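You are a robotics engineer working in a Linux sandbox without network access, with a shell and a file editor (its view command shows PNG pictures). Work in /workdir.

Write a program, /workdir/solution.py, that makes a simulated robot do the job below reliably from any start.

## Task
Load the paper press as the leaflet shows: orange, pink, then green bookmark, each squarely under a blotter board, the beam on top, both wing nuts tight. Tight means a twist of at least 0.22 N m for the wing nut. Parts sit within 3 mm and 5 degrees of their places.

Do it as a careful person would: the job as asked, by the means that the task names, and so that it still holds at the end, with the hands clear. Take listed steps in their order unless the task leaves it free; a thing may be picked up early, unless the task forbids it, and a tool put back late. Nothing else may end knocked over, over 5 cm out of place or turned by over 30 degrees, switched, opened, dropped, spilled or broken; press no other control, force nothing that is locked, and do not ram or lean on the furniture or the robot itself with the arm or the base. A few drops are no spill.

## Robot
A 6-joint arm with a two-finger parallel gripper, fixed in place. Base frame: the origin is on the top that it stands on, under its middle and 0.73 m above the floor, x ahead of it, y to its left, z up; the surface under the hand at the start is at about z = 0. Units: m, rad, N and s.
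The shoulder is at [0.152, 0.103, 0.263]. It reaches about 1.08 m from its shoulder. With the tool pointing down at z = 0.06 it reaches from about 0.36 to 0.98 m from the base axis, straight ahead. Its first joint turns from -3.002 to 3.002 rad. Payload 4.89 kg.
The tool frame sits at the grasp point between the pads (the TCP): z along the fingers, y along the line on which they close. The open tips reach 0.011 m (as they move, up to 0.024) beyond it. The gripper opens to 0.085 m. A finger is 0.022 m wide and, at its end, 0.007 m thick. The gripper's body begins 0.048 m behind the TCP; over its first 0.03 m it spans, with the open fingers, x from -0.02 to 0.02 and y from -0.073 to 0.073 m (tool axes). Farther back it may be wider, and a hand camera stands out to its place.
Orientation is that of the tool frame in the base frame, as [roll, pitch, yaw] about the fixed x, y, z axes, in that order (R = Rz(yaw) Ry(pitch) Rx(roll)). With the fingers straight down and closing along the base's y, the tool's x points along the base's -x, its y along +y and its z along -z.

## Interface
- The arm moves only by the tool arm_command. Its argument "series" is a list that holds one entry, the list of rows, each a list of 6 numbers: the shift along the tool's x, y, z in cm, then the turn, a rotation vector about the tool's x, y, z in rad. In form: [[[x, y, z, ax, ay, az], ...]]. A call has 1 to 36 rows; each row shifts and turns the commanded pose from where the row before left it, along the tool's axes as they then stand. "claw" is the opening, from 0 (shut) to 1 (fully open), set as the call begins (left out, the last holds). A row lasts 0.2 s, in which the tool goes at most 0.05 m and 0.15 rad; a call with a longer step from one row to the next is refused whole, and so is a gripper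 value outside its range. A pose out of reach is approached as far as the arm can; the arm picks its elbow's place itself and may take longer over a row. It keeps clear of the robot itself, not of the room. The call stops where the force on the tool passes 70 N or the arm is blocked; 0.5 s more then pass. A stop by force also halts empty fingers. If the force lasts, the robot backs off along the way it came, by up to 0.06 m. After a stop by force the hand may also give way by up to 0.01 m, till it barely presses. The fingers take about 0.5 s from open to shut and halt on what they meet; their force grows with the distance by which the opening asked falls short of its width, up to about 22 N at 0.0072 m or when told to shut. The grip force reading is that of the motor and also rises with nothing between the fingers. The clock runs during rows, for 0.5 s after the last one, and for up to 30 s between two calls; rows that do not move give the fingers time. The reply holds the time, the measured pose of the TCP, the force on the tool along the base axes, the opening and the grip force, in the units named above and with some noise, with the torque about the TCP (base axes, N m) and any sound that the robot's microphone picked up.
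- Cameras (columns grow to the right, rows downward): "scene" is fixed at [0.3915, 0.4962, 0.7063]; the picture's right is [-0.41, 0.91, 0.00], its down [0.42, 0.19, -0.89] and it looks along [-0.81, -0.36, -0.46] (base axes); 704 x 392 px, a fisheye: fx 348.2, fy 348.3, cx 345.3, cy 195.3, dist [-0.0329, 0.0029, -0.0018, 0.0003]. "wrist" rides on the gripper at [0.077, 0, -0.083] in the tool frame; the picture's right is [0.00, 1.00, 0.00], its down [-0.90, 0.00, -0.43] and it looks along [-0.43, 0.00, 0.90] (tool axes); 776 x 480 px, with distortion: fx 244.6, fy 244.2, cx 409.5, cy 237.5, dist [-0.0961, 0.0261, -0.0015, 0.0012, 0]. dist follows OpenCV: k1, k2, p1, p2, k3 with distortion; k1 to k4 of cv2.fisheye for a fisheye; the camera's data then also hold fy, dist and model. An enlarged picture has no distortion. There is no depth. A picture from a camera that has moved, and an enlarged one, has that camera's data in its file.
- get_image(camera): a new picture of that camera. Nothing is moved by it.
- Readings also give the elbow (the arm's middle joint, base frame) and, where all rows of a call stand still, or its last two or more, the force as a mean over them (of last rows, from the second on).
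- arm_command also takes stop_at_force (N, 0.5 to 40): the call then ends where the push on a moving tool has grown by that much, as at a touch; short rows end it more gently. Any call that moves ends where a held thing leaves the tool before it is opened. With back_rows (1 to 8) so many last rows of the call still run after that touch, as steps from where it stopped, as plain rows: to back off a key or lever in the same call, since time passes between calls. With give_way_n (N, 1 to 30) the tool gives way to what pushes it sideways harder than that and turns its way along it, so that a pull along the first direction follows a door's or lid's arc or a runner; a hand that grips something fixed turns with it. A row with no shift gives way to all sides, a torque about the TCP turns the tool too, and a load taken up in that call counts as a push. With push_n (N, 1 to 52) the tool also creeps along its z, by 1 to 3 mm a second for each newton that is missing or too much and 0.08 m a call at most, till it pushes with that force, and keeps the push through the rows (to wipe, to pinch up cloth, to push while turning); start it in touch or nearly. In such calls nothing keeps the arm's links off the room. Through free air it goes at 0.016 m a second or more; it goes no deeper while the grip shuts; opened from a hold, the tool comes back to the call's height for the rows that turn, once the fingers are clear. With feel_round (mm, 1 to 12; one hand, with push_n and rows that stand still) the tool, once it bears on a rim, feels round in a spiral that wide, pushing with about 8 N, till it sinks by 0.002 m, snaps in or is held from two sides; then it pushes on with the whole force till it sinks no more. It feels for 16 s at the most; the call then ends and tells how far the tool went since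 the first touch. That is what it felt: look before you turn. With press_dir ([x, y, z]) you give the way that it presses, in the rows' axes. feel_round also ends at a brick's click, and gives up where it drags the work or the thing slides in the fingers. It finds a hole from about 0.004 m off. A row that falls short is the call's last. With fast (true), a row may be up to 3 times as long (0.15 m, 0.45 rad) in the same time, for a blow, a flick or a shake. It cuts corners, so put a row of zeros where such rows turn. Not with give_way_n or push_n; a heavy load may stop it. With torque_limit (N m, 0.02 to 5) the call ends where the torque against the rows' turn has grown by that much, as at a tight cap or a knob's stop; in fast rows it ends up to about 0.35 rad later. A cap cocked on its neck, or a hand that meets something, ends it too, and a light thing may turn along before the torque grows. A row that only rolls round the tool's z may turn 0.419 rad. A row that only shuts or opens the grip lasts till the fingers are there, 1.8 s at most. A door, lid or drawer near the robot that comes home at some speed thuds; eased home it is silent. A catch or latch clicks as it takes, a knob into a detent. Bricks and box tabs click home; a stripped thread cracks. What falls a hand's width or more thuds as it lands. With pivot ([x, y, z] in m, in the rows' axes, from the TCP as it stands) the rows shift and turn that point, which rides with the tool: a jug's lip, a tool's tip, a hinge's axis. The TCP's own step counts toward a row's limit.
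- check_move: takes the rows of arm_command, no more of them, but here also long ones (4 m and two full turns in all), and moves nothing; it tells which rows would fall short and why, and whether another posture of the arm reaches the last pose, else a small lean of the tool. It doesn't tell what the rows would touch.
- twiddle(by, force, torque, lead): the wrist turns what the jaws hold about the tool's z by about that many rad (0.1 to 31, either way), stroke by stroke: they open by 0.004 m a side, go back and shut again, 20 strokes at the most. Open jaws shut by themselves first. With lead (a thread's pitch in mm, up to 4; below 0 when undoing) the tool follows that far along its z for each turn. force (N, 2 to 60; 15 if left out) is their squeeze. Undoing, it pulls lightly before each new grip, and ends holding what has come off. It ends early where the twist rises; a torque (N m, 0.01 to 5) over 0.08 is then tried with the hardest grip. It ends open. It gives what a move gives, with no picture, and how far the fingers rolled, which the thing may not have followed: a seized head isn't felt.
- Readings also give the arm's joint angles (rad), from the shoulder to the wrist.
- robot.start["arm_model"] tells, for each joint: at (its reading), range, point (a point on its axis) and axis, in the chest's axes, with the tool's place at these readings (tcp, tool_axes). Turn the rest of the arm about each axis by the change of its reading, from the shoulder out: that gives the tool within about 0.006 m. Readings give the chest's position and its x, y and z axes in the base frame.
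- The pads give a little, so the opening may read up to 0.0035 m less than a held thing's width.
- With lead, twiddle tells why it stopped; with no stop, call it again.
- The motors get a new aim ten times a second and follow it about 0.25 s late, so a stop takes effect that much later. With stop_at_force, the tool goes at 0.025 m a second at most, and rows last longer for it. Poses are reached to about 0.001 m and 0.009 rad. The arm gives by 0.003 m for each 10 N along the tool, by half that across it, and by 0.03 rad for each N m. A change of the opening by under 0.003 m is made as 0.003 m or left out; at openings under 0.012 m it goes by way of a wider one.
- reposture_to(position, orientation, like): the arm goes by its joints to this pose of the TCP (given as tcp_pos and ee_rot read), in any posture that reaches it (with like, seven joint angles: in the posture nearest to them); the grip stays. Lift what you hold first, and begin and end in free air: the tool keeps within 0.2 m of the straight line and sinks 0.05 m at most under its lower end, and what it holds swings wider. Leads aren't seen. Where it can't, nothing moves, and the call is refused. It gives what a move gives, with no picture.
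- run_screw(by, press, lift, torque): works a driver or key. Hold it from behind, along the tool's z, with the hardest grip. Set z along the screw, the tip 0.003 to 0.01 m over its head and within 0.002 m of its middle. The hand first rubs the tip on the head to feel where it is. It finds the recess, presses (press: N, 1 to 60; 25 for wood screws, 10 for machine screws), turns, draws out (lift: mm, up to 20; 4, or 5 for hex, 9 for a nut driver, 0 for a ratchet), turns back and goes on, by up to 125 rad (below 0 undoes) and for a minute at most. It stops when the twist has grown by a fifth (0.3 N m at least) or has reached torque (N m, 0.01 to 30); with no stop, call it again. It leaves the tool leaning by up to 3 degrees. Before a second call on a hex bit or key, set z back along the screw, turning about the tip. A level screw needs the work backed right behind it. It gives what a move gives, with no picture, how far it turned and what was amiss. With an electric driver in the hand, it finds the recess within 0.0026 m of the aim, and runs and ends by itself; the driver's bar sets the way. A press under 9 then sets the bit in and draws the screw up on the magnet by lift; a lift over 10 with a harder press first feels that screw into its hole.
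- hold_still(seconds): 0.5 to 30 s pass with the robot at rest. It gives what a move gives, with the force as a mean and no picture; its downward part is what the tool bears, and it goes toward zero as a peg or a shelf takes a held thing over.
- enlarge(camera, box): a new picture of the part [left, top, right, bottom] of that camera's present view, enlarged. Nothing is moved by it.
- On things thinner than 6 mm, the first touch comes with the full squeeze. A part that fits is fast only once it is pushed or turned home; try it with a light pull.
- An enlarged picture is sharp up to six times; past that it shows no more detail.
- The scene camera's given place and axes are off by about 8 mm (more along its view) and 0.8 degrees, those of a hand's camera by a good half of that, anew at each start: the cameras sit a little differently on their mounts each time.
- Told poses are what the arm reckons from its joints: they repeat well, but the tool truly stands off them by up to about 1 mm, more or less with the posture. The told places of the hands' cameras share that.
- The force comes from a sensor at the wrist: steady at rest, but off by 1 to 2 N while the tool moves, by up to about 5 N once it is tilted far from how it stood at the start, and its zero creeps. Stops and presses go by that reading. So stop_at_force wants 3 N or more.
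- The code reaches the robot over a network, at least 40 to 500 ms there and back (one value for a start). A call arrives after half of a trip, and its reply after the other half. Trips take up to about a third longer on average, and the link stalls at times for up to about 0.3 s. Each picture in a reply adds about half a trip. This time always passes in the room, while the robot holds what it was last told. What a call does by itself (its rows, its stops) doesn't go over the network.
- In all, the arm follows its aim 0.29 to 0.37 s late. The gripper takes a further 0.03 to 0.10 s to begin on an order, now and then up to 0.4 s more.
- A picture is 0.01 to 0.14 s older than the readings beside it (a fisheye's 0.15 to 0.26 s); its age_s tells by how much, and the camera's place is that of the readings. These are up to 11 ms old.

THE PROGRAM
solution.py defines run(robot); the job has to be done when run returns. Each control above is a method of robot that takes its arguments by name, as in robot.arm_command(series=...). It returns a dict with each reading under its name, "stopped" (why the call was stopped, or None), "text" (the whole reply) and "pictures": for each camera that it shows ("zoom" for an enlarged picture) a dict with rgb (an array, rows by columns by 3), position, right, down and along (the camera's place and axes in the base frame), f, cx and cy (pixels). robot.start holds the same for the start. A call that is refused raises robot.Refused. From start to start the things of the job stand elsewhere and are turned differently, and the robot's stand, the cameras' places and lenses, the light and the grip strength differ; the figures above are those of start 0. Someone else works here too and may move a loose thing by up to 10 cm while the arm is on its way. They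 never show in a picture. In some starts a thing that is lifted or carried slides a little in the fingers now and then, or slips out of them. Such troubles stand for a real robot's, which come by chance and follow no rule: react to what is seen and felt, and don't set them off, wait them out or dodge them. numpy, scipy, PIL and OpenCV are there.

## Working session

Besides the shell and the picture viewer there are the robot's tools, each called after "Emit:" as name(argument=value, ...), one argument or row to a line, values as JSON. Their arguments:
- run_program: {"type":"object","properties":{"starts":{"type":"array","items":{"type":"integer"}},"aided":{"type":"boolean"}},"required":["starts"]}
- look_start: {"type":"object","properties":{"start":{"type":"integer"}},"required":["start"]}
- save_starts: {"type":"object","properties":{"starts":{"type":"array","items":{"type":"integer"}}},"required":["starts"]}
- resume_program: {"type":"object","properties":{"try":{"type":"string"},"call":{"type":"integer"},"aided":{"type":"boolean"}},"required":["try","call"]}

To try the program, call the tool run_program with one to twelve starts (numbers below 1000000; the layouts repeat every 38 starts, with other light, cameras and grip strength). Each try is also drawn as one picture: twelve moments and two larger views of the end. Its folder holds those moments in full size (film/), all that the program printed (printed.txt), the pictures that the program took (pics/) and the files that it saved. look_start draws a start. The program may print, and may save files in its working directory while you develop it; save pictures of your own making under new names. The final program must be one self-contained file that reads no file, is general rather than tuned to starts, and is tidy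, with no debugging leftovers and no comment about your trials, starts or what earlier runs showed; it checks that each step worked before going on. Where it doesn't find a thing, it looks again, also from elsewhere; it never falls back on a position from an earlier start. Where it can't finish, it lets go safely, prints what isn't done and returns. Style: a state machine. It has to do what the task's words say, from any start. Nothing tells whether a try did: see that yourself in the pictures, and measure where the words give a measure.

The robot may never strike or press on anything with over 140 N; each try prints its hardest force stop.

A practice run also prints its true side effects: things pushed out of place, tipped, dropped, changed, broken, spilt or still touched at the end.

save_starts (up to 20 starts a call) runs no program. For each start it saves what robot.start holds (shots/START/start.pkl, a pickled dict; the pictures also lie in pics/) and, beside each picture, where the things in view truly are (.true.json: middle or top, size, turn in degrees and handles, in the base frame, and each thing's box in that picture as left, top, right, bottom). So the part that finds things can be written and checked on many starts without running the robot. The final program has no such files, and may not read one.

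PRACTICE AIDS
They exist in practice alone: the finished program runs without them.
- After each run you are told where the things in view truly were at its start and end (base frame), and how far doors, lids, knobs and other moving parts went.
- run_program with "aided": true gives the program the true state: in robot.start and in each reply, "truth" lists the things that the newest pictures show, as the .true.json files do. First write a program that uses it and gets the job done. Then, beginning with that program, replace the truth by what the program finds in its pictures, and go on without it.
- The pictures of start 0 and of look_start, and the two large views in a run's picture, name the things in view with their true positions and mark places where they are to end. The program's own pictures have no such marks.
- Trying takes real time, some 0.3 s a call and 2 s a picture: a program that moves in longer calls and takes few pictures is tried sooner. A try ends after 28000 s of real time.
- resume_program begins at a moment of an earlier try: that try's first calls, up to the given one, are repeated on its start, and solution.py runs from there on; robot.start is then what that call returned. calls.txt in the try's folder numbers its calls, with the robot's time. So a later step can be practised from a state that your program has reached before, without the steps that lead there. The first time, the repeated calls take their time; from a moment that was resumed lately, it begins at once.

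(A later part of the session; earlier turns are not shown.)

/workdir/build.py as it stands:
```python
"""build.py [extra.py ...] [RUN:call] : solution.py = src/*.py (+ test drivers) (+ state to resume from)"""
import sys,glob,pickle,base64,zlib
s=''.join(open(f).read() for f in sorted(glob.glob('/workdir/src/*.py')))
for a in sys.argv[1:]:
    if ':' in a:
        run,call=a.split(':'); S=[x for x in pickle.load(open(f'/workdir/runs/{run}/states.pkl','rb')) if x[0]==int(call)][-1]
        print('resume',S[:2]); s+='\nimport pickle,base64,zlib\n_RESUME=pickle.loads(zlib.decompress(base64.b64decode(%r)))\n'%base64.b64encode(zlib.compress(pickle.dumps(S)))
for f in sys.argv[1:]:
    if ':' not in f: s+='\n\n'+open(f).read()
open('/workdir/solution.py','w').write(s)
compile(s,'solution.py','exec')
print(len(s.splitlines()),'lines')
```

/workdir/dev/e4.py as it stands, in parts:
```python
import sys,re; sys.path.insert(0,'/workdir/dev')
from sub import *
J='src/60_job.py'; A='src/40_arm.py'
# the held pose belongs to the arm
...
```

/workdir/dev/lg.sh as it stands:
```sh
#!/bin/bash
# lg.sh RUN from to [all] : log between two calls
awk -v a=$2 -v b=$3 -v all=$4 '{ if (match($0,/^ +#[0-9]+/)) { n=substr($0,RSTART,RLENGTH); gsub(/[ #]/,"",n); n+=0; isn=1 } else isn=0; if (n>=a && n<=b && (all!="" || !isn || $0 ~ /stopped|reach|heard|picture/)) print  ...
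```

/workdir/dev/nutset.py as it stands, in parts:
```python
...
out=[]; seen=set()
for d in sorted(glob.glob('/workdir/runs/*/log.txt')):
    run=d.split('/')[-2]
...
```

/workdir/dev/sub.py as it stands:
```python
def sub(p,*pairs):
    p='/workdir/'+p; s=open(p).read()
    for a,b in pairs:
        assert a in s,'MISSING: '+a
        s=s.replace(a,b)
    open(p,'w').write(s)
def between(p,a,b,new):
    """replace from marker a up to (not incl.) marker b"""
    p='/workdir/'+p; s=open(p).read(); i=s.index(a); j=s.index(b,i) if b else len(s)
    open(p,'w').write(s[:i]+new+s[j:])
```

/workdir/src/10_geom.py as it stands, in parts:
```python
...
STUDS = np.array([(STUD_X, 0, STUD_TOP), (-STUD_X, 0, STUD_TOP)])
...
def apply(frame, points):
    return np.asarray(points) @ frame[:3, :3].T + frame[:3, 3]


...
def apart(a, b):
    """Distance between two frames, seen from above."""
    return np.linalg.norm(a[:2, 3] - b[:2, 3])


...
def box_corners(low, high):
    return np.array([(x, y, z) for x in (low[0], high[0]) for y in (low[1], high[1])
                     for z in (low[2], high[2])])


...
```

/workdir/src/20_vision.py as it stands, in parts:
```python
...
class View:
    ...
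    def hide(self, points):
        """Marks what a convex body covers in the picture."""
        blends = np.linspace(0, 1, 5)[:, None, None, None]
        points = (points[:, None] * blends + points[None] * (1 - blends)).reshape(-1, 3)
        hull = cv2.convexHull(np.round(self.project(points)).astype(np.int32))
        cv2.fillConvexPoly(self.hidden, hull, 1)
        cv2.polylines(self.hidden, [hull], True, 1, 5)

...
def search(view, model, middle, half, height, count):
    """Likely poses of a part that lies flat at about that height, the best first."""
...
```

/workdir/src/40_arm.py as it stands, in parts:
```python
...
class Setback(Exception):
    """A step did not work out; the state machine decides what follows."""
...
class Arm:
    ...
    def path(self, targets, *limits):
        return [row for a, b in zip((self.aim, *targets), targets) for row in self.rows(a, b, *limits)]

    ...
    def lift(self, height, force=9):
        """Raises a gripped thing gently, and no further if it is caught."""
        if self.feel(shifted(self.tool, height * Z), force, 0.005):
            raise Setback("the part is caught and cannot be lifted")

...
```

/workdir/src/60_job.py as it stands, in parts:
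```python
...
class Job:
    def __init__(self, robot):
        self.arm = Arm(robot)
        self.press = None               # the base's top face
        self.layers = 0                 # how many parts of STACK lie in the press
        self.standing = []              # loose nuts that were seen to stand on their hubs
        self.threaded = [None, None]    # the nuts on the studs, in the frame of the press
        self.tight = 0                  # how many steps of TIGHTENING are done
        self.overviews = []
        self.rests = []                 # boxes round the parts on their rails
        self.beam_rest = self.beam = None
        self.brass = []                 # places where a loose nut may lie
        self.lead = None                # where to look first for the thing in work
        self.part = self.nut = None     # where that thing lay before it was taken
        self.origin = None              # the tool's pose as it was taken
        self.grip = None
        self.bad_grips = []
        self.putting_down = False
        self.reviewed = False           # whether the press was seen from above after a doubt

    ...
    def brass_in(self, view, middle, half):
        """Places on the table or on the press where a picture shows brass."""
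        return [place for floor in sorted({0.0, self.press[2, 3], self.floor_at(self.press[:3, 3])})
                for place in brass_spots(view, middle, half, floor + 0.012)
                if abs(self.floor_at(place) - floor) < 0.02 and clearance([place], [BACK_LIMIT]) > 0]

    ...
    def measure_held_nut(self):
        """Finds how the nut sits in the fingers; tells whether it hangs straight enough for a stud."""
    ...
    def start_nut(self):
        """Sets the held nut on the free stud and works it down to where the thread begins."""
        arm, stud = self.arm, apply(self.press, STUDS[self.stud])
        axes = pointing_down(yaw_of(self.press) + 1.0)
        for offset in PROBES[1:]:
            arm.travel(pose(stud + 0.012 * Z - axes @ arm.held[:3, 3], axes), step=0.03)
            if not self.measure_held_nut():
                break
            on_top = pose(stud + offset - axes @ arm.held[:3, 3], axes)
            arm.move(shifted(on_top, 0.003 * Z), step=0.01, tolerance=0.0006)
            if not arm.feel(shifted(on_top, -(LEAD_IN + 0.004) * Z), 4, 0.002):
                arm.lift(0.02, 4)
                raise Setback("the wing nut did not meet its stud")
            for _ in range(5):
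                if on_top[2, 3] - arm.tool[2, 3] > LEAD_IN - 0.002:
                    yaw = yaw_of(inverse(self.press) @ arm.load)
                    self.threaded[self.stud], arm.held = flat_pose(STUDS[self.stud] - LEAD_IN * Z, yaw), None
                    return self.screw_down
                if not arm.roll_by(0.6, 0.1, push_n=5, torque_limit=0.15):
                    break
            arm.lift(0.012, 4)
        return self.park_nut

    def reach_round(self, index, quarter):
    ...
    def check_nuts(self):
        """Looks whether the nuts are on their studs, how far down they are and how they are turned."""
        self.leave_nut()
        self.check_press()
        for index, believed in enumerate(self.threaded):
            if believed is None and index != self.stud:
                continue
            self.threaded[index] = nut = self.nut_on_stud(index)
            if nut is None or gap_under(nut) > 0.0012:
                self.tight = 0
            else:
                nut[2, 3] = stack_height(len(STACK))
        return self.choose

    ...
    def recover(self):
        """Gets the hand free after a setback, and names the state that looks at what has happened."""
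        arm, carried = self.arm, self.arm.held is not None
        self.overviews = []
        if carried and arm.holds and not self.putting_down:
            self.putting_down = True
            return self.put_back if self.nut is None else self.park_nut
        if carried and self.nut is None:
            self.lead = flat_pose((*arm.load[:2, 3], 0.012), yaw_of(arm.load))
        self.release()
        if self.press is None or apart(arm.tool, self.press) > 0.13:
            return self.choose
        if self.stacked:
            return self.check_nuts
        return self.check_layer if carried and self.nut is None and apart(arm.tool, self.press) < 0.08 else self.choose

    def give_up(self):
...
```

```bash
cd /workdir && cat > dev/e5.py <<'EOF'
import sys,re; sys.path.insert(0,'/workdir/dev')
from sub import *
J='src/60_job.py'
sub(J,('''        for index, believed in enumerate(self.threaded):
            if believed is None and index != self.stud:
                continue
''','''        for index in range(len(STUDS)):
'''),
('''        if self.press is None or apart(arm.tool, self.press) > 0.13:
            return self.choose
        if self.stacked:
            return self.check_nuts
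        return self.check_layer if carried and self.nut is None and apart(arm.tool, self.press) < 0.08 else self.choose
''','''        if self.stacked:
            return self.check_nuts
        return self.check_layer if carried and self.nut is None and apart(arm.tool, self.press) < 0.1 else self.choose
'''),
('''        self.overviews = []
        return self.find_nut
''','''        self.overviews = []
        return self.check_nuts if self.stacked and self.putting_down else self.find_nut
'''),
('''            arm.lift(0.012, 4)
        return self.park_nut
''','''            arm.lift(0.012, 4)
        raise Setback("the wing nut did not go onto its stud")
'''),
('''            if not self.measure_held_nut():
                break
''','''            if not self.measure_held_nut():
                raise Setback("the wing nut hangs askew in the fingers")
'''),
('''        """Places on the table or on the press where a picture shows brass."""
''','''        """Places on the table or on the press where a picture shows brass, other than on the studs."""
        for nut in self.threaded:
            if nut is not None:
                view.hide(apply(self.press @ nut, box_corners((-0.022, -0.01, 0), (0.022, 0.01, 0.023))))
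'''))
EOF
python dev/e5.py && python build.py dev/trace.py && cat > dev/sum.py <<'EOF'
"""sum.py RUN : states and setbacks of each start of a run"""
import sys,glob,re
for d in sorted(glob.glob('/workdir/runs/%s_*'%sys.argv[1])):
    try: L=open(d+'/log.txt').read().split('\n')
    except: print(d,'no log'); continue
    out=[];last=None
    for i,l in enumerate(L):
        m=re.match(r'== STATE (\w+) at call (\d+)',l)
        if m:
            n=m[1]
            if n=='recover': out.append('\n   !! %s: %s ->'%(m[2],re.sub(r'.*SETBACK ','',L[i-1])[:70]))
            elif n!=last and (len(sys.argv)>2 or n.split('_')[0] in ('find','drag','park','review','finish','put','start')): out.append('%s:%s'%(n.replace('find_','f'),m[2]))
            last=n
        if 'heard' in l: out.append('[%s@%s]'%(re.search(r'heard: (\w+)',l)[1],l.split()[0]))
        if 'Traceback' in l: out.append('TRACEBACK')
    print(d.split('/')[-1],' '.join(out))
EOF
python dev/sum.py 033
```

```text
1827 lines
033_start0 fpress:0 fnut:26 park_nut:39 fnut:46 park_nut:67 fnut:76 park_nut:89 fnut:98 park_nut:111 
   !! 117: the part left the fingers -> park_nut:117 fnut:126 fpart:139 fpart:166 
   !! 179: stopped in row 8: the held thing left the tool -> fpart:181 
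   !! 194: the fingers came down on something at the board -> fpart:196 
   !! 204: the fingers came down on something at the board -> fpart:206 drag_part:211 fpart:216 fpart:243 fpart:270 fpart:295 fpart:318 
   !! 337: the press is not as it was left -> put_back:337 review_stack:342 fpart:344 fpart:368 fnut:396 start_nut:409 fnut:472 
   !! 508: a wing nut was not found -> fnut:510 
   !! 534: a wing nut was not found -> fnut:536 
   !! 560: a wing nut was not found -> fnut:562 
   !! 586: a wing nut was not found -> fnut:588 
   !! 612: a wing nut was not found -> fnut:614 
   !! 620: there is no room to take a wing nut -> fnut:622
033_start1 fpress:0 fnut:26 park_nut:40 fnut:50 park_nut:72 fnut:83 fpart:89 fpart:113 
   !! 130: the press is not as it was left -> put_back:130 review_stack:135 fpart:137 fpart:160 fpart:188 fpart:212 fpart:234 
   !! 253: the press is not as it was left -> put_back:253 review_stack:258 fpart:260 fpart:286 fnut:313 start_nut:326 park_nut:330 fnut:337 start_nut:350 fnut:416 start_nut:436 finish:545
033_start11 fpress:0 fnut:26 park_nut:40 fnut:47 park_nut:68 fnut:76 fpart:82 fpart:109 fpart:134 fpart:156 fpart:188 drag_part:209 
   !! 211: a pose was not reached -> fpart:213 drag_part:234 
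   !! 236: a pose was not reached -> fpart:238 drag_part:259 
   !! 261: a pose was not reached -> fpart:263 drag_part:284 
   !! 286: a pose was not reached -> fpart:288 drag_part:309 
   !! 311: a pose was not reached -> fpart:313 drag_part:334 
   !! 336: a pose was not reached -> fpart:338 drag_part:359
033_start14 fpress:0 fnut:26 park_nut:39 fnut:46 
   !! 76: a wing nut was not found -> fnut:78 
   !! 102: a wing nut was not found -> fnut:104 fpart:130 fpart:152 
   !! 166: the press is not as it was left -> put_back:166 review_stack:171 fpart:173 
   !! 188: stopped in row 4: the held thing left the tool -> 
   !! 192: the board does not lie in its place -> fpart:194 
   !! 214: the press is not as it was left -> put_back:214 review_stack:217 fpart:219 fpart:245 fpart:269 fpart:297 fpart:319 
   !! 339: the press is not as it was left -> put_back:339 review_stack:344 fpart:346 fpart:370 fnut:400 start_nut:413 [thud@#414] 
   !! 414: stopped in row 17: the held thing left the tool -> fnut:416 start_nut:436 fnut:500 park_nut:522 fnut:529 park_nut:542 fnut:549 park_nut:562 fnut:569 start_nut:582 
   !! 583: stopped in row 7: the held thing left the tool -> fnut:585 start_nut:665 park_nut:669 fnut:676 start_nut:689 finish:798
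```

Emit:
run_program(
  starts=[11,12,0,28,16,4],
  aided=true,
)

```text
start 11: the program ran to its end; ended at 1011 s after 633 calls; force stops 0; side effects: none; picture: runs/035_start11/film.png
truly, at the start (base frame, m): press base middle [0.256, -0.44, 0.046], turned -89.0 degrees; orange bookmark middle [0.294, -0.173, 0.017], turned -95.0 degrees; blotter board middle [0.219, -0.728, 0.02], turned -86.0 degrees; pink bookmark middle [0.376, -0.181, 0.017], turned -95.0 degrees; blotter board middle [0.301, -0.722, 0.02], turned -86.0 degrees; green bookmark middle [0.212, -0.166, 0.017], turned -95.0 degrees; blotter board middle [0.383, -0.716, 0.02], turned -86.0 degrees; press beam middle [0.419, -0.428, 0.017], turned -87.0 degrees; wing nut middle [0.135, -0.447, 0.009], turned 53.0 degrees; wing nut middle [0.07, -0.492, 0.009], turned -33.0 degrees; beam rest middle [0.389, -0.429, 0.008], turned -87.0 degrees; bookmark rest middle [0.294, -0.173, 0.008], turned -95.0 degrees
truly, at the end (base frame, m): press base middle [0.254, -0.438, 0.046], turned -90.0 degrees; blotter board middle [0.255, -0.437, 0.056], turned -90.0 degrees; blotter board middle [0.255, -0.437, 0.046], turned -90.0 degrees; blotter board middle [0.254, -0.437, 0.036], turned -90.0 degrees; press beam middle [0.255, -0.438, 0.069], turned -90.0 degrees; wing nut middle [0.254, -0.535, 0.089], turned -67.0 degrees; wing nut middle [0.254, -0.341, 0.089], turned -66.0 degrees; beam rest middle [0.389, -0.429, 0.008], turned -87.0 degrees; bookmark rest middle [0.294, -0.173, 0.008], turned -95.0 degrees; press leaflet middle [0.562, -0.434, 0.133], turned -90.0 degrees; blotter rest middle [0.301, -0.722, 0.008], turned -86.0 degrees
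Setback: the fingers did not get a wing nut
Setback: the beam caught on a stud
The press is loaded and both wing nuts are tight.

start 12: the program ran to its end; ended at 1105 s after 676 calls; force stops 0; side effects: none; picture: runs/035_start12/film.png
truly, at the start (base frame, m): press base middle [0.245, -0.43, 0.046], turned -90.0 degrees; orange bookmark middle [0.29, -0.186, 0.017], turned -86.0 degrees; blotter board middle [0.245, -0.715, 0.02], turned -89.0 degrees; pink bookmark middle [0.372, -0.181, 0.017], turned -86.0 degrees; blotter board middle [0.327, -0.714, 0.02], turned -89.0 degrees; green bookmark middle [0.208, -0.191, 0.017], turned -86.0 degrees; blotter board middle [0.409, -0.713, 0.02], turned -89.0 degrees; press beam middle [0.415, -0.43, 0.017], turned -90.0 degrees; wing nut middle [0.113, -0.503, 0.009], turned 173.0 degrees; wing nut middle [0.337, -0.57, 0.011], turned -174.0 degrees; press leaflet middle [0.565, -0.413, 0.133], turned -90.0 degrees; bookmark rest middle [0.29, -0.186, 0.008], turned -86.0 degrees; beam rest middle [0.385, -0.43, 0.008], turned -90.0 degrees
truly, at the end (base frame, m): press base middle [0.245, -0.43, 0.046], turned -90.0 degrees; blotter board middle [0.245, -0.715, 0.02], turned -89.0 degrees; blotter board middle [0.245, -0.43, 0.036], turned -90.0 degrees; green bookmark middle [0.181, -0.43, 0.016], turned -90.0 degrees; blotter board middle [0.245, -0.43, 0.046], turned -90.0 degrees; press beam middle [0.415, -0.43, 0.017], turned -90.0 degrees; wing nut middle [0.049, -0.525, 0.011], turned -179.0 degrees; wing nut middle [0.337, -0.57, 0.011], turned -174.0 degrees; blotter rest middle [0.327, -0.714, 0.008], turned -89.0 degrees
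Setback: the held part slipped out of the fingers
Setback: the green does not lie in its place
Setback: the fingers did not get the green
Setback: the green was not found
Setback: the green was not found
Setback: the green was not found
Setback: the green was not found
Setback: the green was not found
Setback: the green was not found
Setback: the green was not found
Setback: the green was not found
Setback: the green was not found
Setback: the green was not found
Setback: the fingers did not get the green
Setback: the green was not found
Setback: the green was not found
Setback: the green was not found
Setback: the green was not found
Setback: the green was not found
Setback: the green was not found
Setback: the green was not found
Setback: the green was not found
Setback: the green was not found
Setback: the fingers came down on something at the green
Setback: the fingers came down on something at the green
Setback: the green was not found
Setback: the green was not found
Setback: the green was not found
Setback: the green was not found
Not done: lay the green bookmark, lay the blotter board, lay the beam, put a wing nut on its stud, put a wing nut on its stud, tighten the wing nuts

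start 0: the program ran to its end; ended at 1425 s after 896 calls; force stops 0; side effects: none; picture: runs/035_start0/film.png
truly, at the start (base frame, m): press base middle [0.251, -0.547, 0.046], turned -87.0 degrees; orange bookmark middle [0.302, -0.271, 0.017], turned -78.0 degrees; blotter board middle [0.208, -0.827, 0.02], turned -88.0 degrees; pink bookmark middle [0.383, -0.254, 0.017], turned -78.0 degrees; blotter board middle [0.289, -0.825, 0.02], turned -88.0 degrees; green bookmark middle [0.222, -0.288, 0.017], turned -78.0 degrees; blotter board middle [0.371, -0.822, 0.02], turned -88.0 degrees; press beam middle [0.416, -0.512, 0.017], turned -85.0 degrees; wing nut middle [0.352, -0.668, 0.009], turned -85.0 degrees; wing nut middle [0.09, -0.628, 0.009], turned -162.0 degrees; press leaflet middle [0.57, -0.558, 0.133], turned -91.0 degrees; bookmark rest middle [0.302, -0.271, 0.008], turned -78.0 degrees; beam rest middle [0.386, -0.514, 0.008], turned -85.0 degrees
truly, at the end (base frame, m): press base middle [0.251, -0.546, 0.046], turned -87.0 degrees; blotter board middle [0.252, -0.546, 0.056], turned -87.0 degrees; blotter board middle [0.252, -0.546, 0.046], turned -87.0 degrees; blotter board middle [0.252, -0.546, 0.036], turned -87.0 degrees; press beam middle [0.252, -0.546, 0.069], turned -87.0 degrees; wing nut middle [0.256, -0.643, 0.089], turned -66.0 degrees; wing nut middle [0.247, -0.449, 0.089], turned -63.0 degrees; beam rest middle [0.387, -0.514, 0.008], turned -85.0 degrees; blotter rest middle [0.29, -0.825, 0.008], turned -88.0 degrees; bookmark rest middle [0.302, -0.271, 0.008], turned -78.0 degrees; press leaflet middle [0.57, -0.558, 0.133], turned -91.0 degrees
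Setback: the held part slipped out of the fingers
Setback: the held part slipped out of the fingers
Setback: the held part slipped out of the fingers
Setback: the held part slipped out of the fingers
Setback: the held part slipped out of the fingers
Setback: a pose was not reached
Setback: the held part slipped out of the fingers
Setback: the held part slipped out of the fingers
Setback: the held part slipped out of the fingers
Setback: the held part slipped out of the fingers
The press is loaded and both wing nuts are tight.

start 28: the program ran to its end; ended at 1133 s after 713 calls; force stops 0; side effects: none; picture: runs/035_start28/film.png
truly, at the start (base frame, m): press base middle [0.245, -0.58, 0.046], turned -90.0 degrees; orange bookmark middle [0.317, -0.32, 0.017], turned -98.0 degrees; blotter board middle [0.234, -0.861, 0.02], turned -83.0 degrees; pink bookmark middle [0.398, -0.331, 0.017], turned -98.0 degrees; blotter board middle [0.315, -0.851, 0.02], turned -83.0 degrees; green bookmark middle [0.235, -0.309, 0.017], turned -98.0 degrees; blotter board middle [0.396, -0.841, 0.02], turned -83.0 degrees; press beam middle [0.415, -0.58, 0.017], turned -90.0 degrees; wing nut middle [0.144, -0.535, 0.009], turned -141.0 degrees; wing nut middle [0.313, -0.676, 0.008], turned -120.0 degrees; press leaflet middle [0.57, -0.588, 0.133], turned -91.0 degrees; beam rest middle [0.385, -0.58, 0.008], turned -90.0 degrees; bookmark rest middle [0.317, -0.32, 0.008], turned -98.0 degrees
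truly, at the end (base frame, m): press base middle [0.245, -0.58, 0.046], turned -90.0 degrees; blotter board middle [0.245, -0.58, 0.045], turned -90.0 degrees; blotter board middle [0.245, -0.58, 0.035], turned -90.0 degrees; blotter board middle [0.246, -0.58, 0.055], turned -90.0 degrees; press beam middle [0.246, -0.58, 0.068], turned -90.0 degrees; wing nut middle [0.245, -0.677, 0.088], turned 96.0 degrees; wing nut middle [0.245, -0.483, 0.088], turned 140.0 degrees; beam rest middle [0.385, -0.58, 0.008], turned -90.0 degrees; bookmark rest middle [0.322, -0.322, 0.008], turned -99.0 degrees; blotter rest middle [0.315, -0.851, 0.008], turned -83.0 degrees; press leaflet middle [0.57, -0.588, 0.133], turned -91.0 degrees
Setback: the held part slipped out of the fingers
Setback: the held part slipped out of the fingers
Setback: the part is caught and cannot be lifted
Setback: the held part slipped out of the fingers
Setback: the held part slipped out of the fingers
Setback: the held part slipped out of the fingers
Setback: the held part slipped out of the fingers
The press is loaded and both wing nuts are tight.

start 16: the program ran to its end; ended at 1851 s after 1055 calls; force stops 0; side effects: none; picture: runs/035_start16/film.png
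truly, at the start (base frame, m): press base middle [0.245, -0.43, 0.046], turned -90.0 degrees; orange bookmark middle [0.322, -0.186, 0.017], turned -88.0 degrees; blotter board middle [0.234, -0.731, 0.02], turned -91.0 degrees; pink bookmark middle [0.404, -0.183, 0.017], turned -88.0 degrees; blotter board middle [0.316, -0.732, 0.02], turned -91.0 degrees; green bookmark middle [0.24, -0.189, 0.017], turned -88.0 degrees; blotter board middle [0.398, -0.733, 0.02], turned -91.0 degrees; press beam middle [0.416, -0.446, 0.017], turned -95.0 degrees; wing nut middle [0.139, -0.496, 0.009], turned -105.0 degrees; wing nut middle [0.147, -0.394, 0.009], turned -32.0 degrees
truly, at the end (base frame, m): press base middle [0.243, -0.424, 0.046], turned -90.0 degrees; blotter board middle [0.244, -0.424, 0.055], turned -90.0 degrees; blotter board middle [0.243, -0.424, 0.035], turned -90.0 degrees; blotter board middle [0.244, -0.423, 0.045], turned -89.0 degrees; press beam middle [0.244, -0.424, 0.068], turned -89.0 degrees; wing nut middle [0.242, -0.327, 0.088], turned 141.0 degrees; wing nut middle [0.244, -0.521, 0.088], turned 104.0 degrees; beam rest middle [0.386, -0.443, 0.008], turned -95.0 degrees; bookmark rest middle [0.322, -0.186, 0.008], turned -88.0 degrees; press leaflet middle [0.569, -0.423, 0.133], turned -90.0 degrees; blotter rest middle [0.316, -0.732, 0.008], turned -91.0 degrees
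Setback: a wing nut was not found
Setback: the held part slipped out of the fingers
Setback: the held part slipped out of the fingers
Setback: the held part slipped out of the fingers
Setback: the held part slipped out of the fingers
Setback: the held part slipped out of the fingers
Setback: the held part slipped out of the fingers
Setback: the held part slipped out of the fingers
Setback: the held part slipped out of the fingers
Setback: the held part slipped out of the fingers
Setback: the held part slipped out of the fingers
Setback: the held part slipped out of the fingers
Setback: the held part slipped out of the fingers
Setback: the press is not to be seen
The press is loaded and both wing nuts are tight.

start 4: the program ran to its end; ended at 852 s after 570 calls; force stops 0; side effects: none; picture: runs/035_start4/film.png
truly, at the start (base frame, m): press base middle [0.241, -0.599, 0.046], turned -90.0 degrees; orange bookmark middle [0.302, -0.33, 0.017], turned -103.0 degrees; blotter board middle [0.214, -0.861, 0.02], turned -95.0 degrees; pink bookmark middle [0.381, -0.349, 0.017], turned -103.0 degrees; blotter board middle [0.296, -0.869, 0.02], turned -95.0 degrees; green bookmark middle [0.222, -0.311, 0.017], turned -103.0 degrees; blotter board middle [0.377, -0.877, 0.02], turned -95.0 degrees; press beam middle [0.415, -0.58, 0.017], turned -90.0 degrees; wing nut middle [0.314, -0.588, 0.009], turned 103.0 degrees; wing nut middle [0.152, -0.652, 0.009], turned -65.0 degrees; beam rest middle [0.385, -0.58, 0.008], turned -90.0 degrees; bookmark rest middle [0.302, -0.33, 0.008], turned -103.0 degrees; blotter rest middle [0.296, -0.869, 0.008], turned -95.0 degrees; press leaflet middle [0.571, -0.58, 0.133], turned -91.0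 degrees
truly, at the end (base frame, m): press base middle [0.24, -0.599, 0.046], turned -91.0 degrees; blotter board middle [0.24, -0.598, 0.056], turned -91.0 degrees; blotter board middle [0.24, -0.599, 0.046], turned -90.0 degrees; blotter board middle [0.241, -0.6, 0.036], turned -90.0 degrees; press beam middle [0.376, -0.61, 0.009], turned -90.0 degrees; wing nut middle [0.049, -0.527, 0.011], turned 178.0 degrees; wing nut middle [0.05, -0.605, 0.011], turned -179.0 degrees; beam rest middle [0.453, -0.591, 0.008], turned -90.0 degrees; press leaflet middle [0.599, -0.579, 0.136], turned -90.0 degrees; blotter rest middle [0.296, -0.869, 0.008], turned -95.0 degrees; bookmark rest middle [0.302, -0.33, 0.008], turned -103.0 degrees
Setback: the press is not as it was left
Setback: the fingers came down on something at the beam
Setback: the fingers came down on something at the beam
Setback: the fingers came down on something at the beam
Setback: the fingers came down on something at the beam
Setback: the fingers came down on something at the beam
Setback: the fingers came down on something at the beam
Setback: the fingers came down on something at the beam
Setback: the fingers came down on something at the beam
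Setback: the fingers came down on something at the beam
Setback: the fingers came down on something at the beam
Setback: the fingers came down on something at the beam
Setback: the fingers came down on something at the beam
Setback: the fingers came down on something at the beam
Setback: the fingers came down on something at the beam
Setback: the fingers came down on something at the beam
Not done: lay the beam, put a wing nut on its stud, put a wing nut on its stud, tighten the wing nuts
```

```bash
cd /workdir; python dev/sum.py 035 | cut -c1-330
```

```text
035_start0 fpress:0 fnut:26 park_nut:40 fnut:47 park_nut:68 fnut:77 
   !! 90: the held part slipped out of the fingers -> fnut:92 
   !! 106: the held part slipped out of the fingers -> fnut:108 
   !! 123: the held part slipped out of the fingers -> fnut:125 park_nut:141 fnut:150 
   !! 163: the held part slipped out of the fingers -> fnut:165 park_nut:181 fnut:190 park_nut:203 fnut:212 park_nut:225 
   !! 229: the held part slipped out of the fingers -> fnut:231 park_nut:246 
   !! 250: a pose was not reached -> park_nut:250 fnut:261 park_nut:274 fnut:283 park_nut:296 fnut:305 park_nut:320 fnut:329 park_nut:342 
   !! 346: the held part slipped out of the fingers -> fnut:348 park_nut:374 fnut:384 park_nut:397 fnut:406 park_nut:419 
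   !! 423: the held part slipped out of the fingers -> fnut:425 park_nut:440 fnut:449 
   !! 463: the held part slipped out of the fingers -> fnut:465 fpart:473 fpart:495 
   !! 510: the held part slipped out of the fingers -> fpart:512 fpart:542 fpart:566 fpart:591 fpart:614 fpart:644 fnut:668 start_nut:681 fnut:757 start_nut:770 finish:895
035_start11 fpress:0 fnut:26 
   !! 37: the fingers did not get a wing nut -> fnut:39 park_nut:60 fnut:67 park_nut:88 fnut:96 fpart:102 fpart:132 fpart:156 fpart:182 fpart:213 fpart:250 fpart:279 
   !! 351: the beam caught on a stud -> put_back:351 review_stack:357 fpart:359 fnut:402 start_nut:415 fnut:493 start_nut:506 finish:632
035_start12 fpress:0 fnut:26 park_nut:52 fnut:59 fpart:65 fpart:91 fpart:115 fpart:138 fpart:169 
   !! 183: the held part slipped out of the fingers -> fpart:185 
   !! 212: the green does not lie in its place -> fpart:214 
   !! 224: the fingers did not get the green -> fpart:226 
   !! 241: the green was not found -> fpart:243 
   !! 253: the green was not found -> fpart:255 
   !! 265: the green was not found -> fpart:267 
   !! 277: the green was not found -> fpart:279 
   !! 289: the green was not found -> fpart:291 
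   !! 301: the green was not found -> fpart:303 
   !! 313: the green was not found -> fpart:315 
   !! 325: the green was not found -> fpart:327 
   !! 337: the green was not found -> fpart:339 
   !! 349: the green was not found -> fpart:351 
   !! 369: the fingers did not get the green -> fpart:371 
   !! 386: the green was not found -> fpart:388 
   !! 398: the green was not found -> fpart:400 
   !! 410: the green was not found -> fpart:412 
   !! 422: the green was not found -> fpart:424 
   !! 439: the green was not found -> fpart:441 
   !! 451: the green was not found -> fpart:453 
   !! 463: the green was not found -> fpart:465 drag_part:489 fpart:495 
   !! 520: the green was not found -> fpart:522 
   !! 537: the green was not found -> fpart:539 
   !! 556: the fingers came down on something at the green -> fpart:558 
   !! 566: the fingers came down on something at the green -> fpart:568 drag_part:573 fpart:578 
   !! 598: the green was not found -> fpart:600 
   !! 620: the green was not found -> fpart:622 
   !! 642: the green was not found -> fpart:644
035_start16 fpress:0 fnut:26 park_nut:39 fnut:46 park_nut:67 fnut:75 fpart:81 fpart:109 fpart:136 fpart:159 fpart:190 fpart:218 fpart:251 fnut:278 start_nut:291 fnut:369 start_nut:382 fnut:523 
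   !! 557: a wing nut was not found -> fnut:575 
   !! 589: the held part slipped out of the fingers -> fnut:607 
   !! 621: the held part slipped out of the fingers -> fnut:639 
   !! 653: the held part slipped out of the fingers -> fnut:671 
   !! 685: the held part slipped out of the fingers -> fnut:703 
   !! 717: the held part slipped out of the fingers -> fnut:735 
   !! 756: the held part slipped out of the fingers -> fnut:774 
   !! 788: the held part slipped out of the fingers -> fnut:806 
   !! 827: the held part slipped out of the fingers -> fnut:845 
   !! 867: the held part slipped out of the fingers -> fnut:885 
   !! 906: the held part slipped out of the fingers -> fnut:924 
   !! 938: the held part slipped out of the fingers -> fnut:956 
   !! 977: the held part slipped out of the fingers -> 
   !! 990: the press is not to be seen -> finish:1054
035_start28 fpress:0 fnut:26 park_nut:39 fnut:46 park_nut:60 fnut:67 park_nut:80 fnut:87 park_nut:100 fnut:107 park_nut:120 fnut:127 park_nut:148 fnut:156 fpart:162 
   !! 177: the held part slipped out of the fingers -> fpart:179 drag_part:188 fpart:193 fpart:220 fpart:255 
   !! 268: the held part slipped out of the fingers -> fpart:270 fpart:298 fpart:334 
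   !! 344: the part is caught and cannot be lifted -> put_back:344 review_stack:347 fpart:349 fpart:372 
   !! 391: the held part slipped out of the fingers -> put_back:391 
   !! 393: the held part slipped out of the fingers -> fpart:395 
   !! 415: the held part slipped out of the fingers -> put_back:415 
   !! 416: the held part slipped out of the fingers -> fpart:418 fpart:447 fnut:473 start_nut:486 fnut:562 start_nut:575 finish:712
035_start4 fpress:0 fnut:26 park_nut:39 fnut:46 park_nut:67 fnut:75 fpart:81 fpart:108 fpart:138 fpart:160 fpart:190 fpart:216 fpart:248 
   !! 262: the press is not as it was left -> put_back:262 review_stack:265 fpart:267 drag_part:271 fpart:277 drag_part:286 fpart:291 drag_part:295 fpart:300 drag_part:304 fpart:309 
   !! 317: the fingers came down on something at the beam -> fpart:319 
   !! 327: the fingers came down on something at the beam -> fpart:329 drag_part:334 fpart:339 
   !! 353: the fingers came down on something at the beam -> fpart:355 
   !! 363: the fingers came down on something at the beam -> fpart:365 drag_part:370 fpart:375 
   !! 388: the fingers came down on something at the beam -> fpart:390 
   !! 398: the fingers came down on something at the beam -> fpart:400 drag_part:405 fpart:410 
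   !! 423: the fingers came down on something at the beam -> fpart:425 
   !! 434: the fingers came down on something at the beam -> fpart:436 drag_part:441 fpart:446 
   !! 459: the fingers came down on something at the beam -> fpart:461 
   !! 469: the fingers came down on something at the beam -> fpart:471 drag_part:476 fpart:482 
   !! 495: the fingers came down on something at the beam -> fpart:497 
   !! 506: the fingers came down on something at the beam -> fpart:508 drag_part:513 fpart:518 
   !! 531: the fingers came down on something at the beam -> fpart:533 
   !! 541: the fingers came down on something at the beam -> fpart:543 drag_part:548 fpart:553 
   !! 566: the fingers came down on something at the beam ->
```

```bash
cd /workdir && ls -l --time-style=full-iso solution.py runs/035_*/log.txt runs/035_*/film.png | awk '{print $7,$9}'; for d in runs/035_*; do echo $d $(ls $d/pics | wc -l) $(ls -lt --time-style=full-iso $d/pics | sed -n '2p;$p' | awk '{print $7}'); done; dev/lg.sh 035_start0 77 125 a | grep -v picture | cut -c1-170
```

```text
00:00:00.000000000 runs/035_start0/film.png
00:12:12.947017965 runs/035_start0/log.txt
00:00:00.000000000 runs/035_start11/film.png
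00:04:31.943038668 runs/035_start11/log.txt
00:00:00.000000000 runs/035_start12/film.png
00:06:20.703033784 runs/035_start12/log.txt
00:00:00.000000000 runs/035_start16/film.png
00:19:11.530999167 runs/035_start16/log.txt
00:00:00.000000000 runs/035_start28/film.png
00:06:31.027033320 runs/035_start28/log.txt
00:00:00.000000000 runs/035_start4/film.png
23:59:02.079053482 runs/035_start4/log.txt
23:37:16.629343044 solution.py
runs/035_start0 362 00:00:00.000000000 00:00:00.000000000
runs/035_start11 308 00:00:00.000000000 00:00:00.000000000
runs/035_start12 538 00:00:00.000000000 00:00:00.000000000
runs/035_start16 628 00:00:00.000000000 00:00:00.000000000
runs/035_start28 338 00:00:00.000000000 00:00:00.000000000
runs/035_start4 324 00:00:00.000000000 00:00:00.000000000
 #77 t132.6 (-9.8 -599.5 75.8|-0.1 -0.0 0.1) w35.6 g0.1 F[-0.6  0.1 -1.1] Tz0.040 q6 1.23 
 < park_nut find_nut  (0.1s)
== STATE find_nut at call 77
> find_nut
> inspect_nut [ -10. -600.    9.]
 #78 t136.4 (29.4 -660.5 133.4|0.1 -0.3 89.7) w85.2 g0.0 F[-0.1  0.5 -0.8] Tz0.000 q6 -0.25 
 #80 t138.0 (-50.6 -660.2 133.7|-0.1 -0.3 89.7) w85.2 g0.1 F[ 0.2  0.1 -0.8] Tz-0.010 q6 -0.36 
 #82 t139.7 (-24.2 -602.5 133.8|0.0 -0.2 89.7) w85.2 g0.0 F[-0.4  0.  -0.8] Tz-0.010 q6 -0.36 out of reach, approached as far as the arm can: row 3 (row 3: the arm would 
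 < fit_nut Fit(-7.1 -608.8 8.4|-22.5 -117.2 -115.7) s0.80 seen1.00 [0.93 0.72 0.79]  (1.7s)
 < find_nut (-7.1 -608.8 8.4|-22.5 -117.2 -115.7)  (2.7s)
 < inspect_nut (-7.1 -608.8 8.4|-22.5 -117.2 -115.7)  (2.8s)
 < find_nut take_nut  (2.8s)
== STATE take_nut at call 83
> take_nut
 #85 t144.6 (-6.4 -590.3 123.9|-0.0 -0.1 88.7) w48.0 g0.1 F[ 0.   0.1 -0.8] Tz0.030 q6 -0.32 
 #86 t146.3 (-6.3 -590.4 45.3|0.1 -0.2 88.7) w48.0 g0.0 F[ 0.  -0.1 -0.3] Tz0.000 q6 -0.32 
 #87 t148.5 (-7.8 -590.4 23.5|-0.0 -0.1 88.7) w48.0 g0.1 F[-0.1  0.5 -0.6] Tz0.040 q6 -0.32 
 #88 t150.0 (-7.6 -590.3 23.7|-0.0 -0.1 88.7) w39.6 g10.2 F[ 0.   0.2 -0.9] Tz0.030 q6 -0.32
 #89 t151.6 (-7.3 -590.2 44.0|-0.1 -0.2 88.7) w39.6 g11.0 F[ 0.1  0.  -1.5] Tz0.010 q6 -0.32 
 #90 t152.6 (-7.1 -590.1 63.2|-0.0 -0.3 88.7) w0.0 g17.8 F[ 0.1  0.1 -0.9] Tz0.010 q6 -0.32 stopped in row 3: the held thing left the tool
 ! take_nut SETBACK the held part slipped out of the fingers
== STATE recover at call 90
> recover
> release
 #91 t154.3 (-7.0 -590.0 63.4|-0.0 -0.3 88.7) w52.0 g0.0 F[ 0.   0.3 -1.1] Tz0.010 q6 -0.32
 #92 t155.7 (-7.2 -589.9 103.6|-0.0 -0.3 88.7) w52.0 g0.0 F[ 0.1  0.2 -0.8] Tz-0.020 q6 -0.32 
 < release None  (0.0s)
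 < recover choose  (0.0s)
== STATE find_nut at call 92
> find_nut
 #93 t159.8 (330.7 -529.9 329.5|-35.8 -0.1 -176.3) w84.8 g0.0 F[ 0.   0.3 -0.4] Tz0.090 q6 -1.15 
 < brass_spots [[  14. -648.   12.] [  54. -524.   12.] [ 300. -282.   12.]]  (0.1s)
 < brass_spots [[  32. -640.   42.] [  70. -524.   42.] [ 300. -298.   42.] [ 292. -252.   42.]]  (0.1s)
 < brass_seen [[  14. -648.   12.] [  54. -524.   12.] [ 300. -282.   12.]]  (0.2s)
> inspect_nut [  14. -648.   12.]
 #95 t164.3 (52.7 -707.8 137.1|-0.1 -0.1 89.9) w84.8 g0.0 F[ 0.3  0.2 -0.8] Tz0.000 q6 -0.20 
 #97 t165.9 (-25.8 -708.0 136.5|-0.1 -0.1 89.9) w84.8 g0.0 F[ 0.2  0.4 -0.6] Tz0.000 q6 -0.31 
 #99 t167.7 (13.9 -617.7 137.1|-0.1 0.1 90.0) w84.8 g0.1 F[ 0.  -0.2 -0.9] Tz0.000 q6 -0.29 
 < fit_nut Fit(9.7 -640.8 8.0|85.6 -24.1 7.2) s0.78 seen1.00 [0.87 0.89 0.63]  (1.8s)
 < find_nut (9.7 -640.8 8.0|85.6 -24.1 7.2)  (2.7s)
 < inspect_nut (9.7 -640.8 8.0|85.6 -24.1 7.2)  (2.8s)
 < find_nut take_nut  (3.0s)
== STATE take_nut at call 100
> take_nut
 #102 t177.1 (6.5 -659.2 123.5|0.2 0.0 -92.0) w48.0 g0.0 F[-0.3  0.4 -0.6] Tz0.020 q6 2.89 
 #103 t178.7 (6.5 -659.2 45.2|0.2 0.0 -92.0) w48.0 g0.0 F[-0.2  0.3 -0.5] Tz0.020 q6 2.89 
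 #104 t180.8 (6.7 -659.4 24.4|0.2 0.0 -92.0) w48.0 g0.1 F[ 0.  -0.3 -0.6] Tz-0.010 q6 2.89 
 #105 t182.4 (6.7 -659.9 26.4|-0.1 0.1 -92.0) w36.8 g3.6 F[0.9 0.  3.4] Tz0.020 q6 2.89
 #106 t183.5 (6.2 -658.7 43.4|0.1 0.1 -92.0) w34.8 g0.0 F[ 0.   0.  -1.3] Tz0.030 q6 2.89 stopped in row 4: the held thing left the tool
 ! take_nut SETBACK the held part slipped out of the fingers
== STATE recover at call 106
> recover
> release
 #107 t185.3 (6.2 -658.9 43.6|0.2 0.0 -92.0) w52.0 g0.0 F[-0.1  0.  -1. ] Tz0.010 q6 2.89
 #108 t186.8 (6.3 -658.9 83.7|0.2 0.0 -92.0) w52.0 g0.0 F[-0.4  0.  -1.1] Tz0.010 q6 2.89 
 < release None  (0.0s)
 < recover choose  (0.0s)
== STATE find_nut at call 108
> find_nut
 #109 t194.8 (303.0 -540.5 314.7|28.7 -5.7 155.6) w84.8 g0.0 F[ 0.   0.3 -0.7] Tz0.040 q6 -0.84 
 #110 t196.3 (329.6 -530.2 330.7|35.6 -0.5 176.4) w84.8 g0.1 F[ 0.   0.1 -0.4] Tz0.060 q6 -1.15 
 < brass_spots [[  12. -648.   12.] [  54. -524.   12.] [ 298. -280.   12.]]  (0.1s)
 < brass_spots [[  30. -640.   42.] [  70. -524.   42.] [ 300. -298.   42.]]  (0.1s)
 < brass_seen [[  12. -648.   12.] [  54. -524.   12.] [ 298. -280.   12.]]  (0.2s)
> inspect_nut [  12. -648.   12.]
 #112 t200.6 (52.4 -708.9 136.9|-0.1 0.1 90.1) w84.8 g0.1 F[-0.1  0.  -0.6] Tz0.000 q6 -0.20 
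 #114 t202.2 (-27.7 -707.7 136.7|-0.1 0.1 90.1) w84.8 g0.1 F[ 0.4  0.2 -0.6] Tz0.020 q6 -0.31 
 #116 t204.0 (12.4 -617.4 136.9|-0.1 0.2 90.1) w84.8 g0.0 F[-0.1 -0.4 -0.9] Tz0.010 q6 -0.30 
 < fit_nut Fit(7.5 -641.7 7.4|85.6 -25.4 4.2) s0.77 seen1.00 [0.85 0.86 0.64]  (1.9s)
 < find_nut (7.5 -641.7 7.4|85.6 -25.4 4.2)  (2.6s)
 < inspect_nut (7.5 -641.7 7.4|85.6 -25.4 4.2)  (2.8s)
 < find_nut take_nut  (3.0s)
== STATE take_nut at call 117
> take_nut
 #119 t213.9 (3.5 -660.2 123.2|0.2 -0.2 -95.2) w48.0 g0.2 F[-0.3  0.2 -1.1] Tz0.010 q6 2.94 
 #120 t215.4 (3.6 -660.3 45.4|-0.2 0.2 -95.2) w48.0 g0.0 F[-0.1  0.1 -0.6] Tz0.040 q6 2.94 
 #121 t217.6 (3.6 -659.5 23.4|-0.2 0.2 -95.2) w48.0 g0.1 F[-0.3  0.1 -0.4] Tz0.010 q6 2.94 
 #122 t219.1 (3.6 -660.1 26.0|-0.3 0.2 -94.7) w36.8 g4.4 F[0.5 0.7 3.6] Tz0.020 q6 2.94
 #123 t220.3 (3.5 -659.8 43.0|-0.2 0.2 -94.7) w34.8 g0.1 F[-0.4  0.2 -0.9] Tz0.000 q6 2.94 stopped in row 4: the held thing left the tool
 ! take_nut SETBACK the held part slipped out of the fingers
== STATE recover at call 123
> recover
> release
 #124 t221.9 (3.7 -660.0 43.1|-0.2 0.2 -94.7) w52.0 g0.1 F[-0.6  0.3 -0.9] Tz0.010 q6 2.94
 #125 t223.4 (3.9 -659.1 83.0|-0.2 0.2 -94.7) w52.0 g0.0 F[-0.2  0.1 -1.3] Tz-0.020 q6 2.94 
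 < release None  (0.0s)
 < recover choose  (0.0s)
== STATE find_nut at call 125
> find_nut
```

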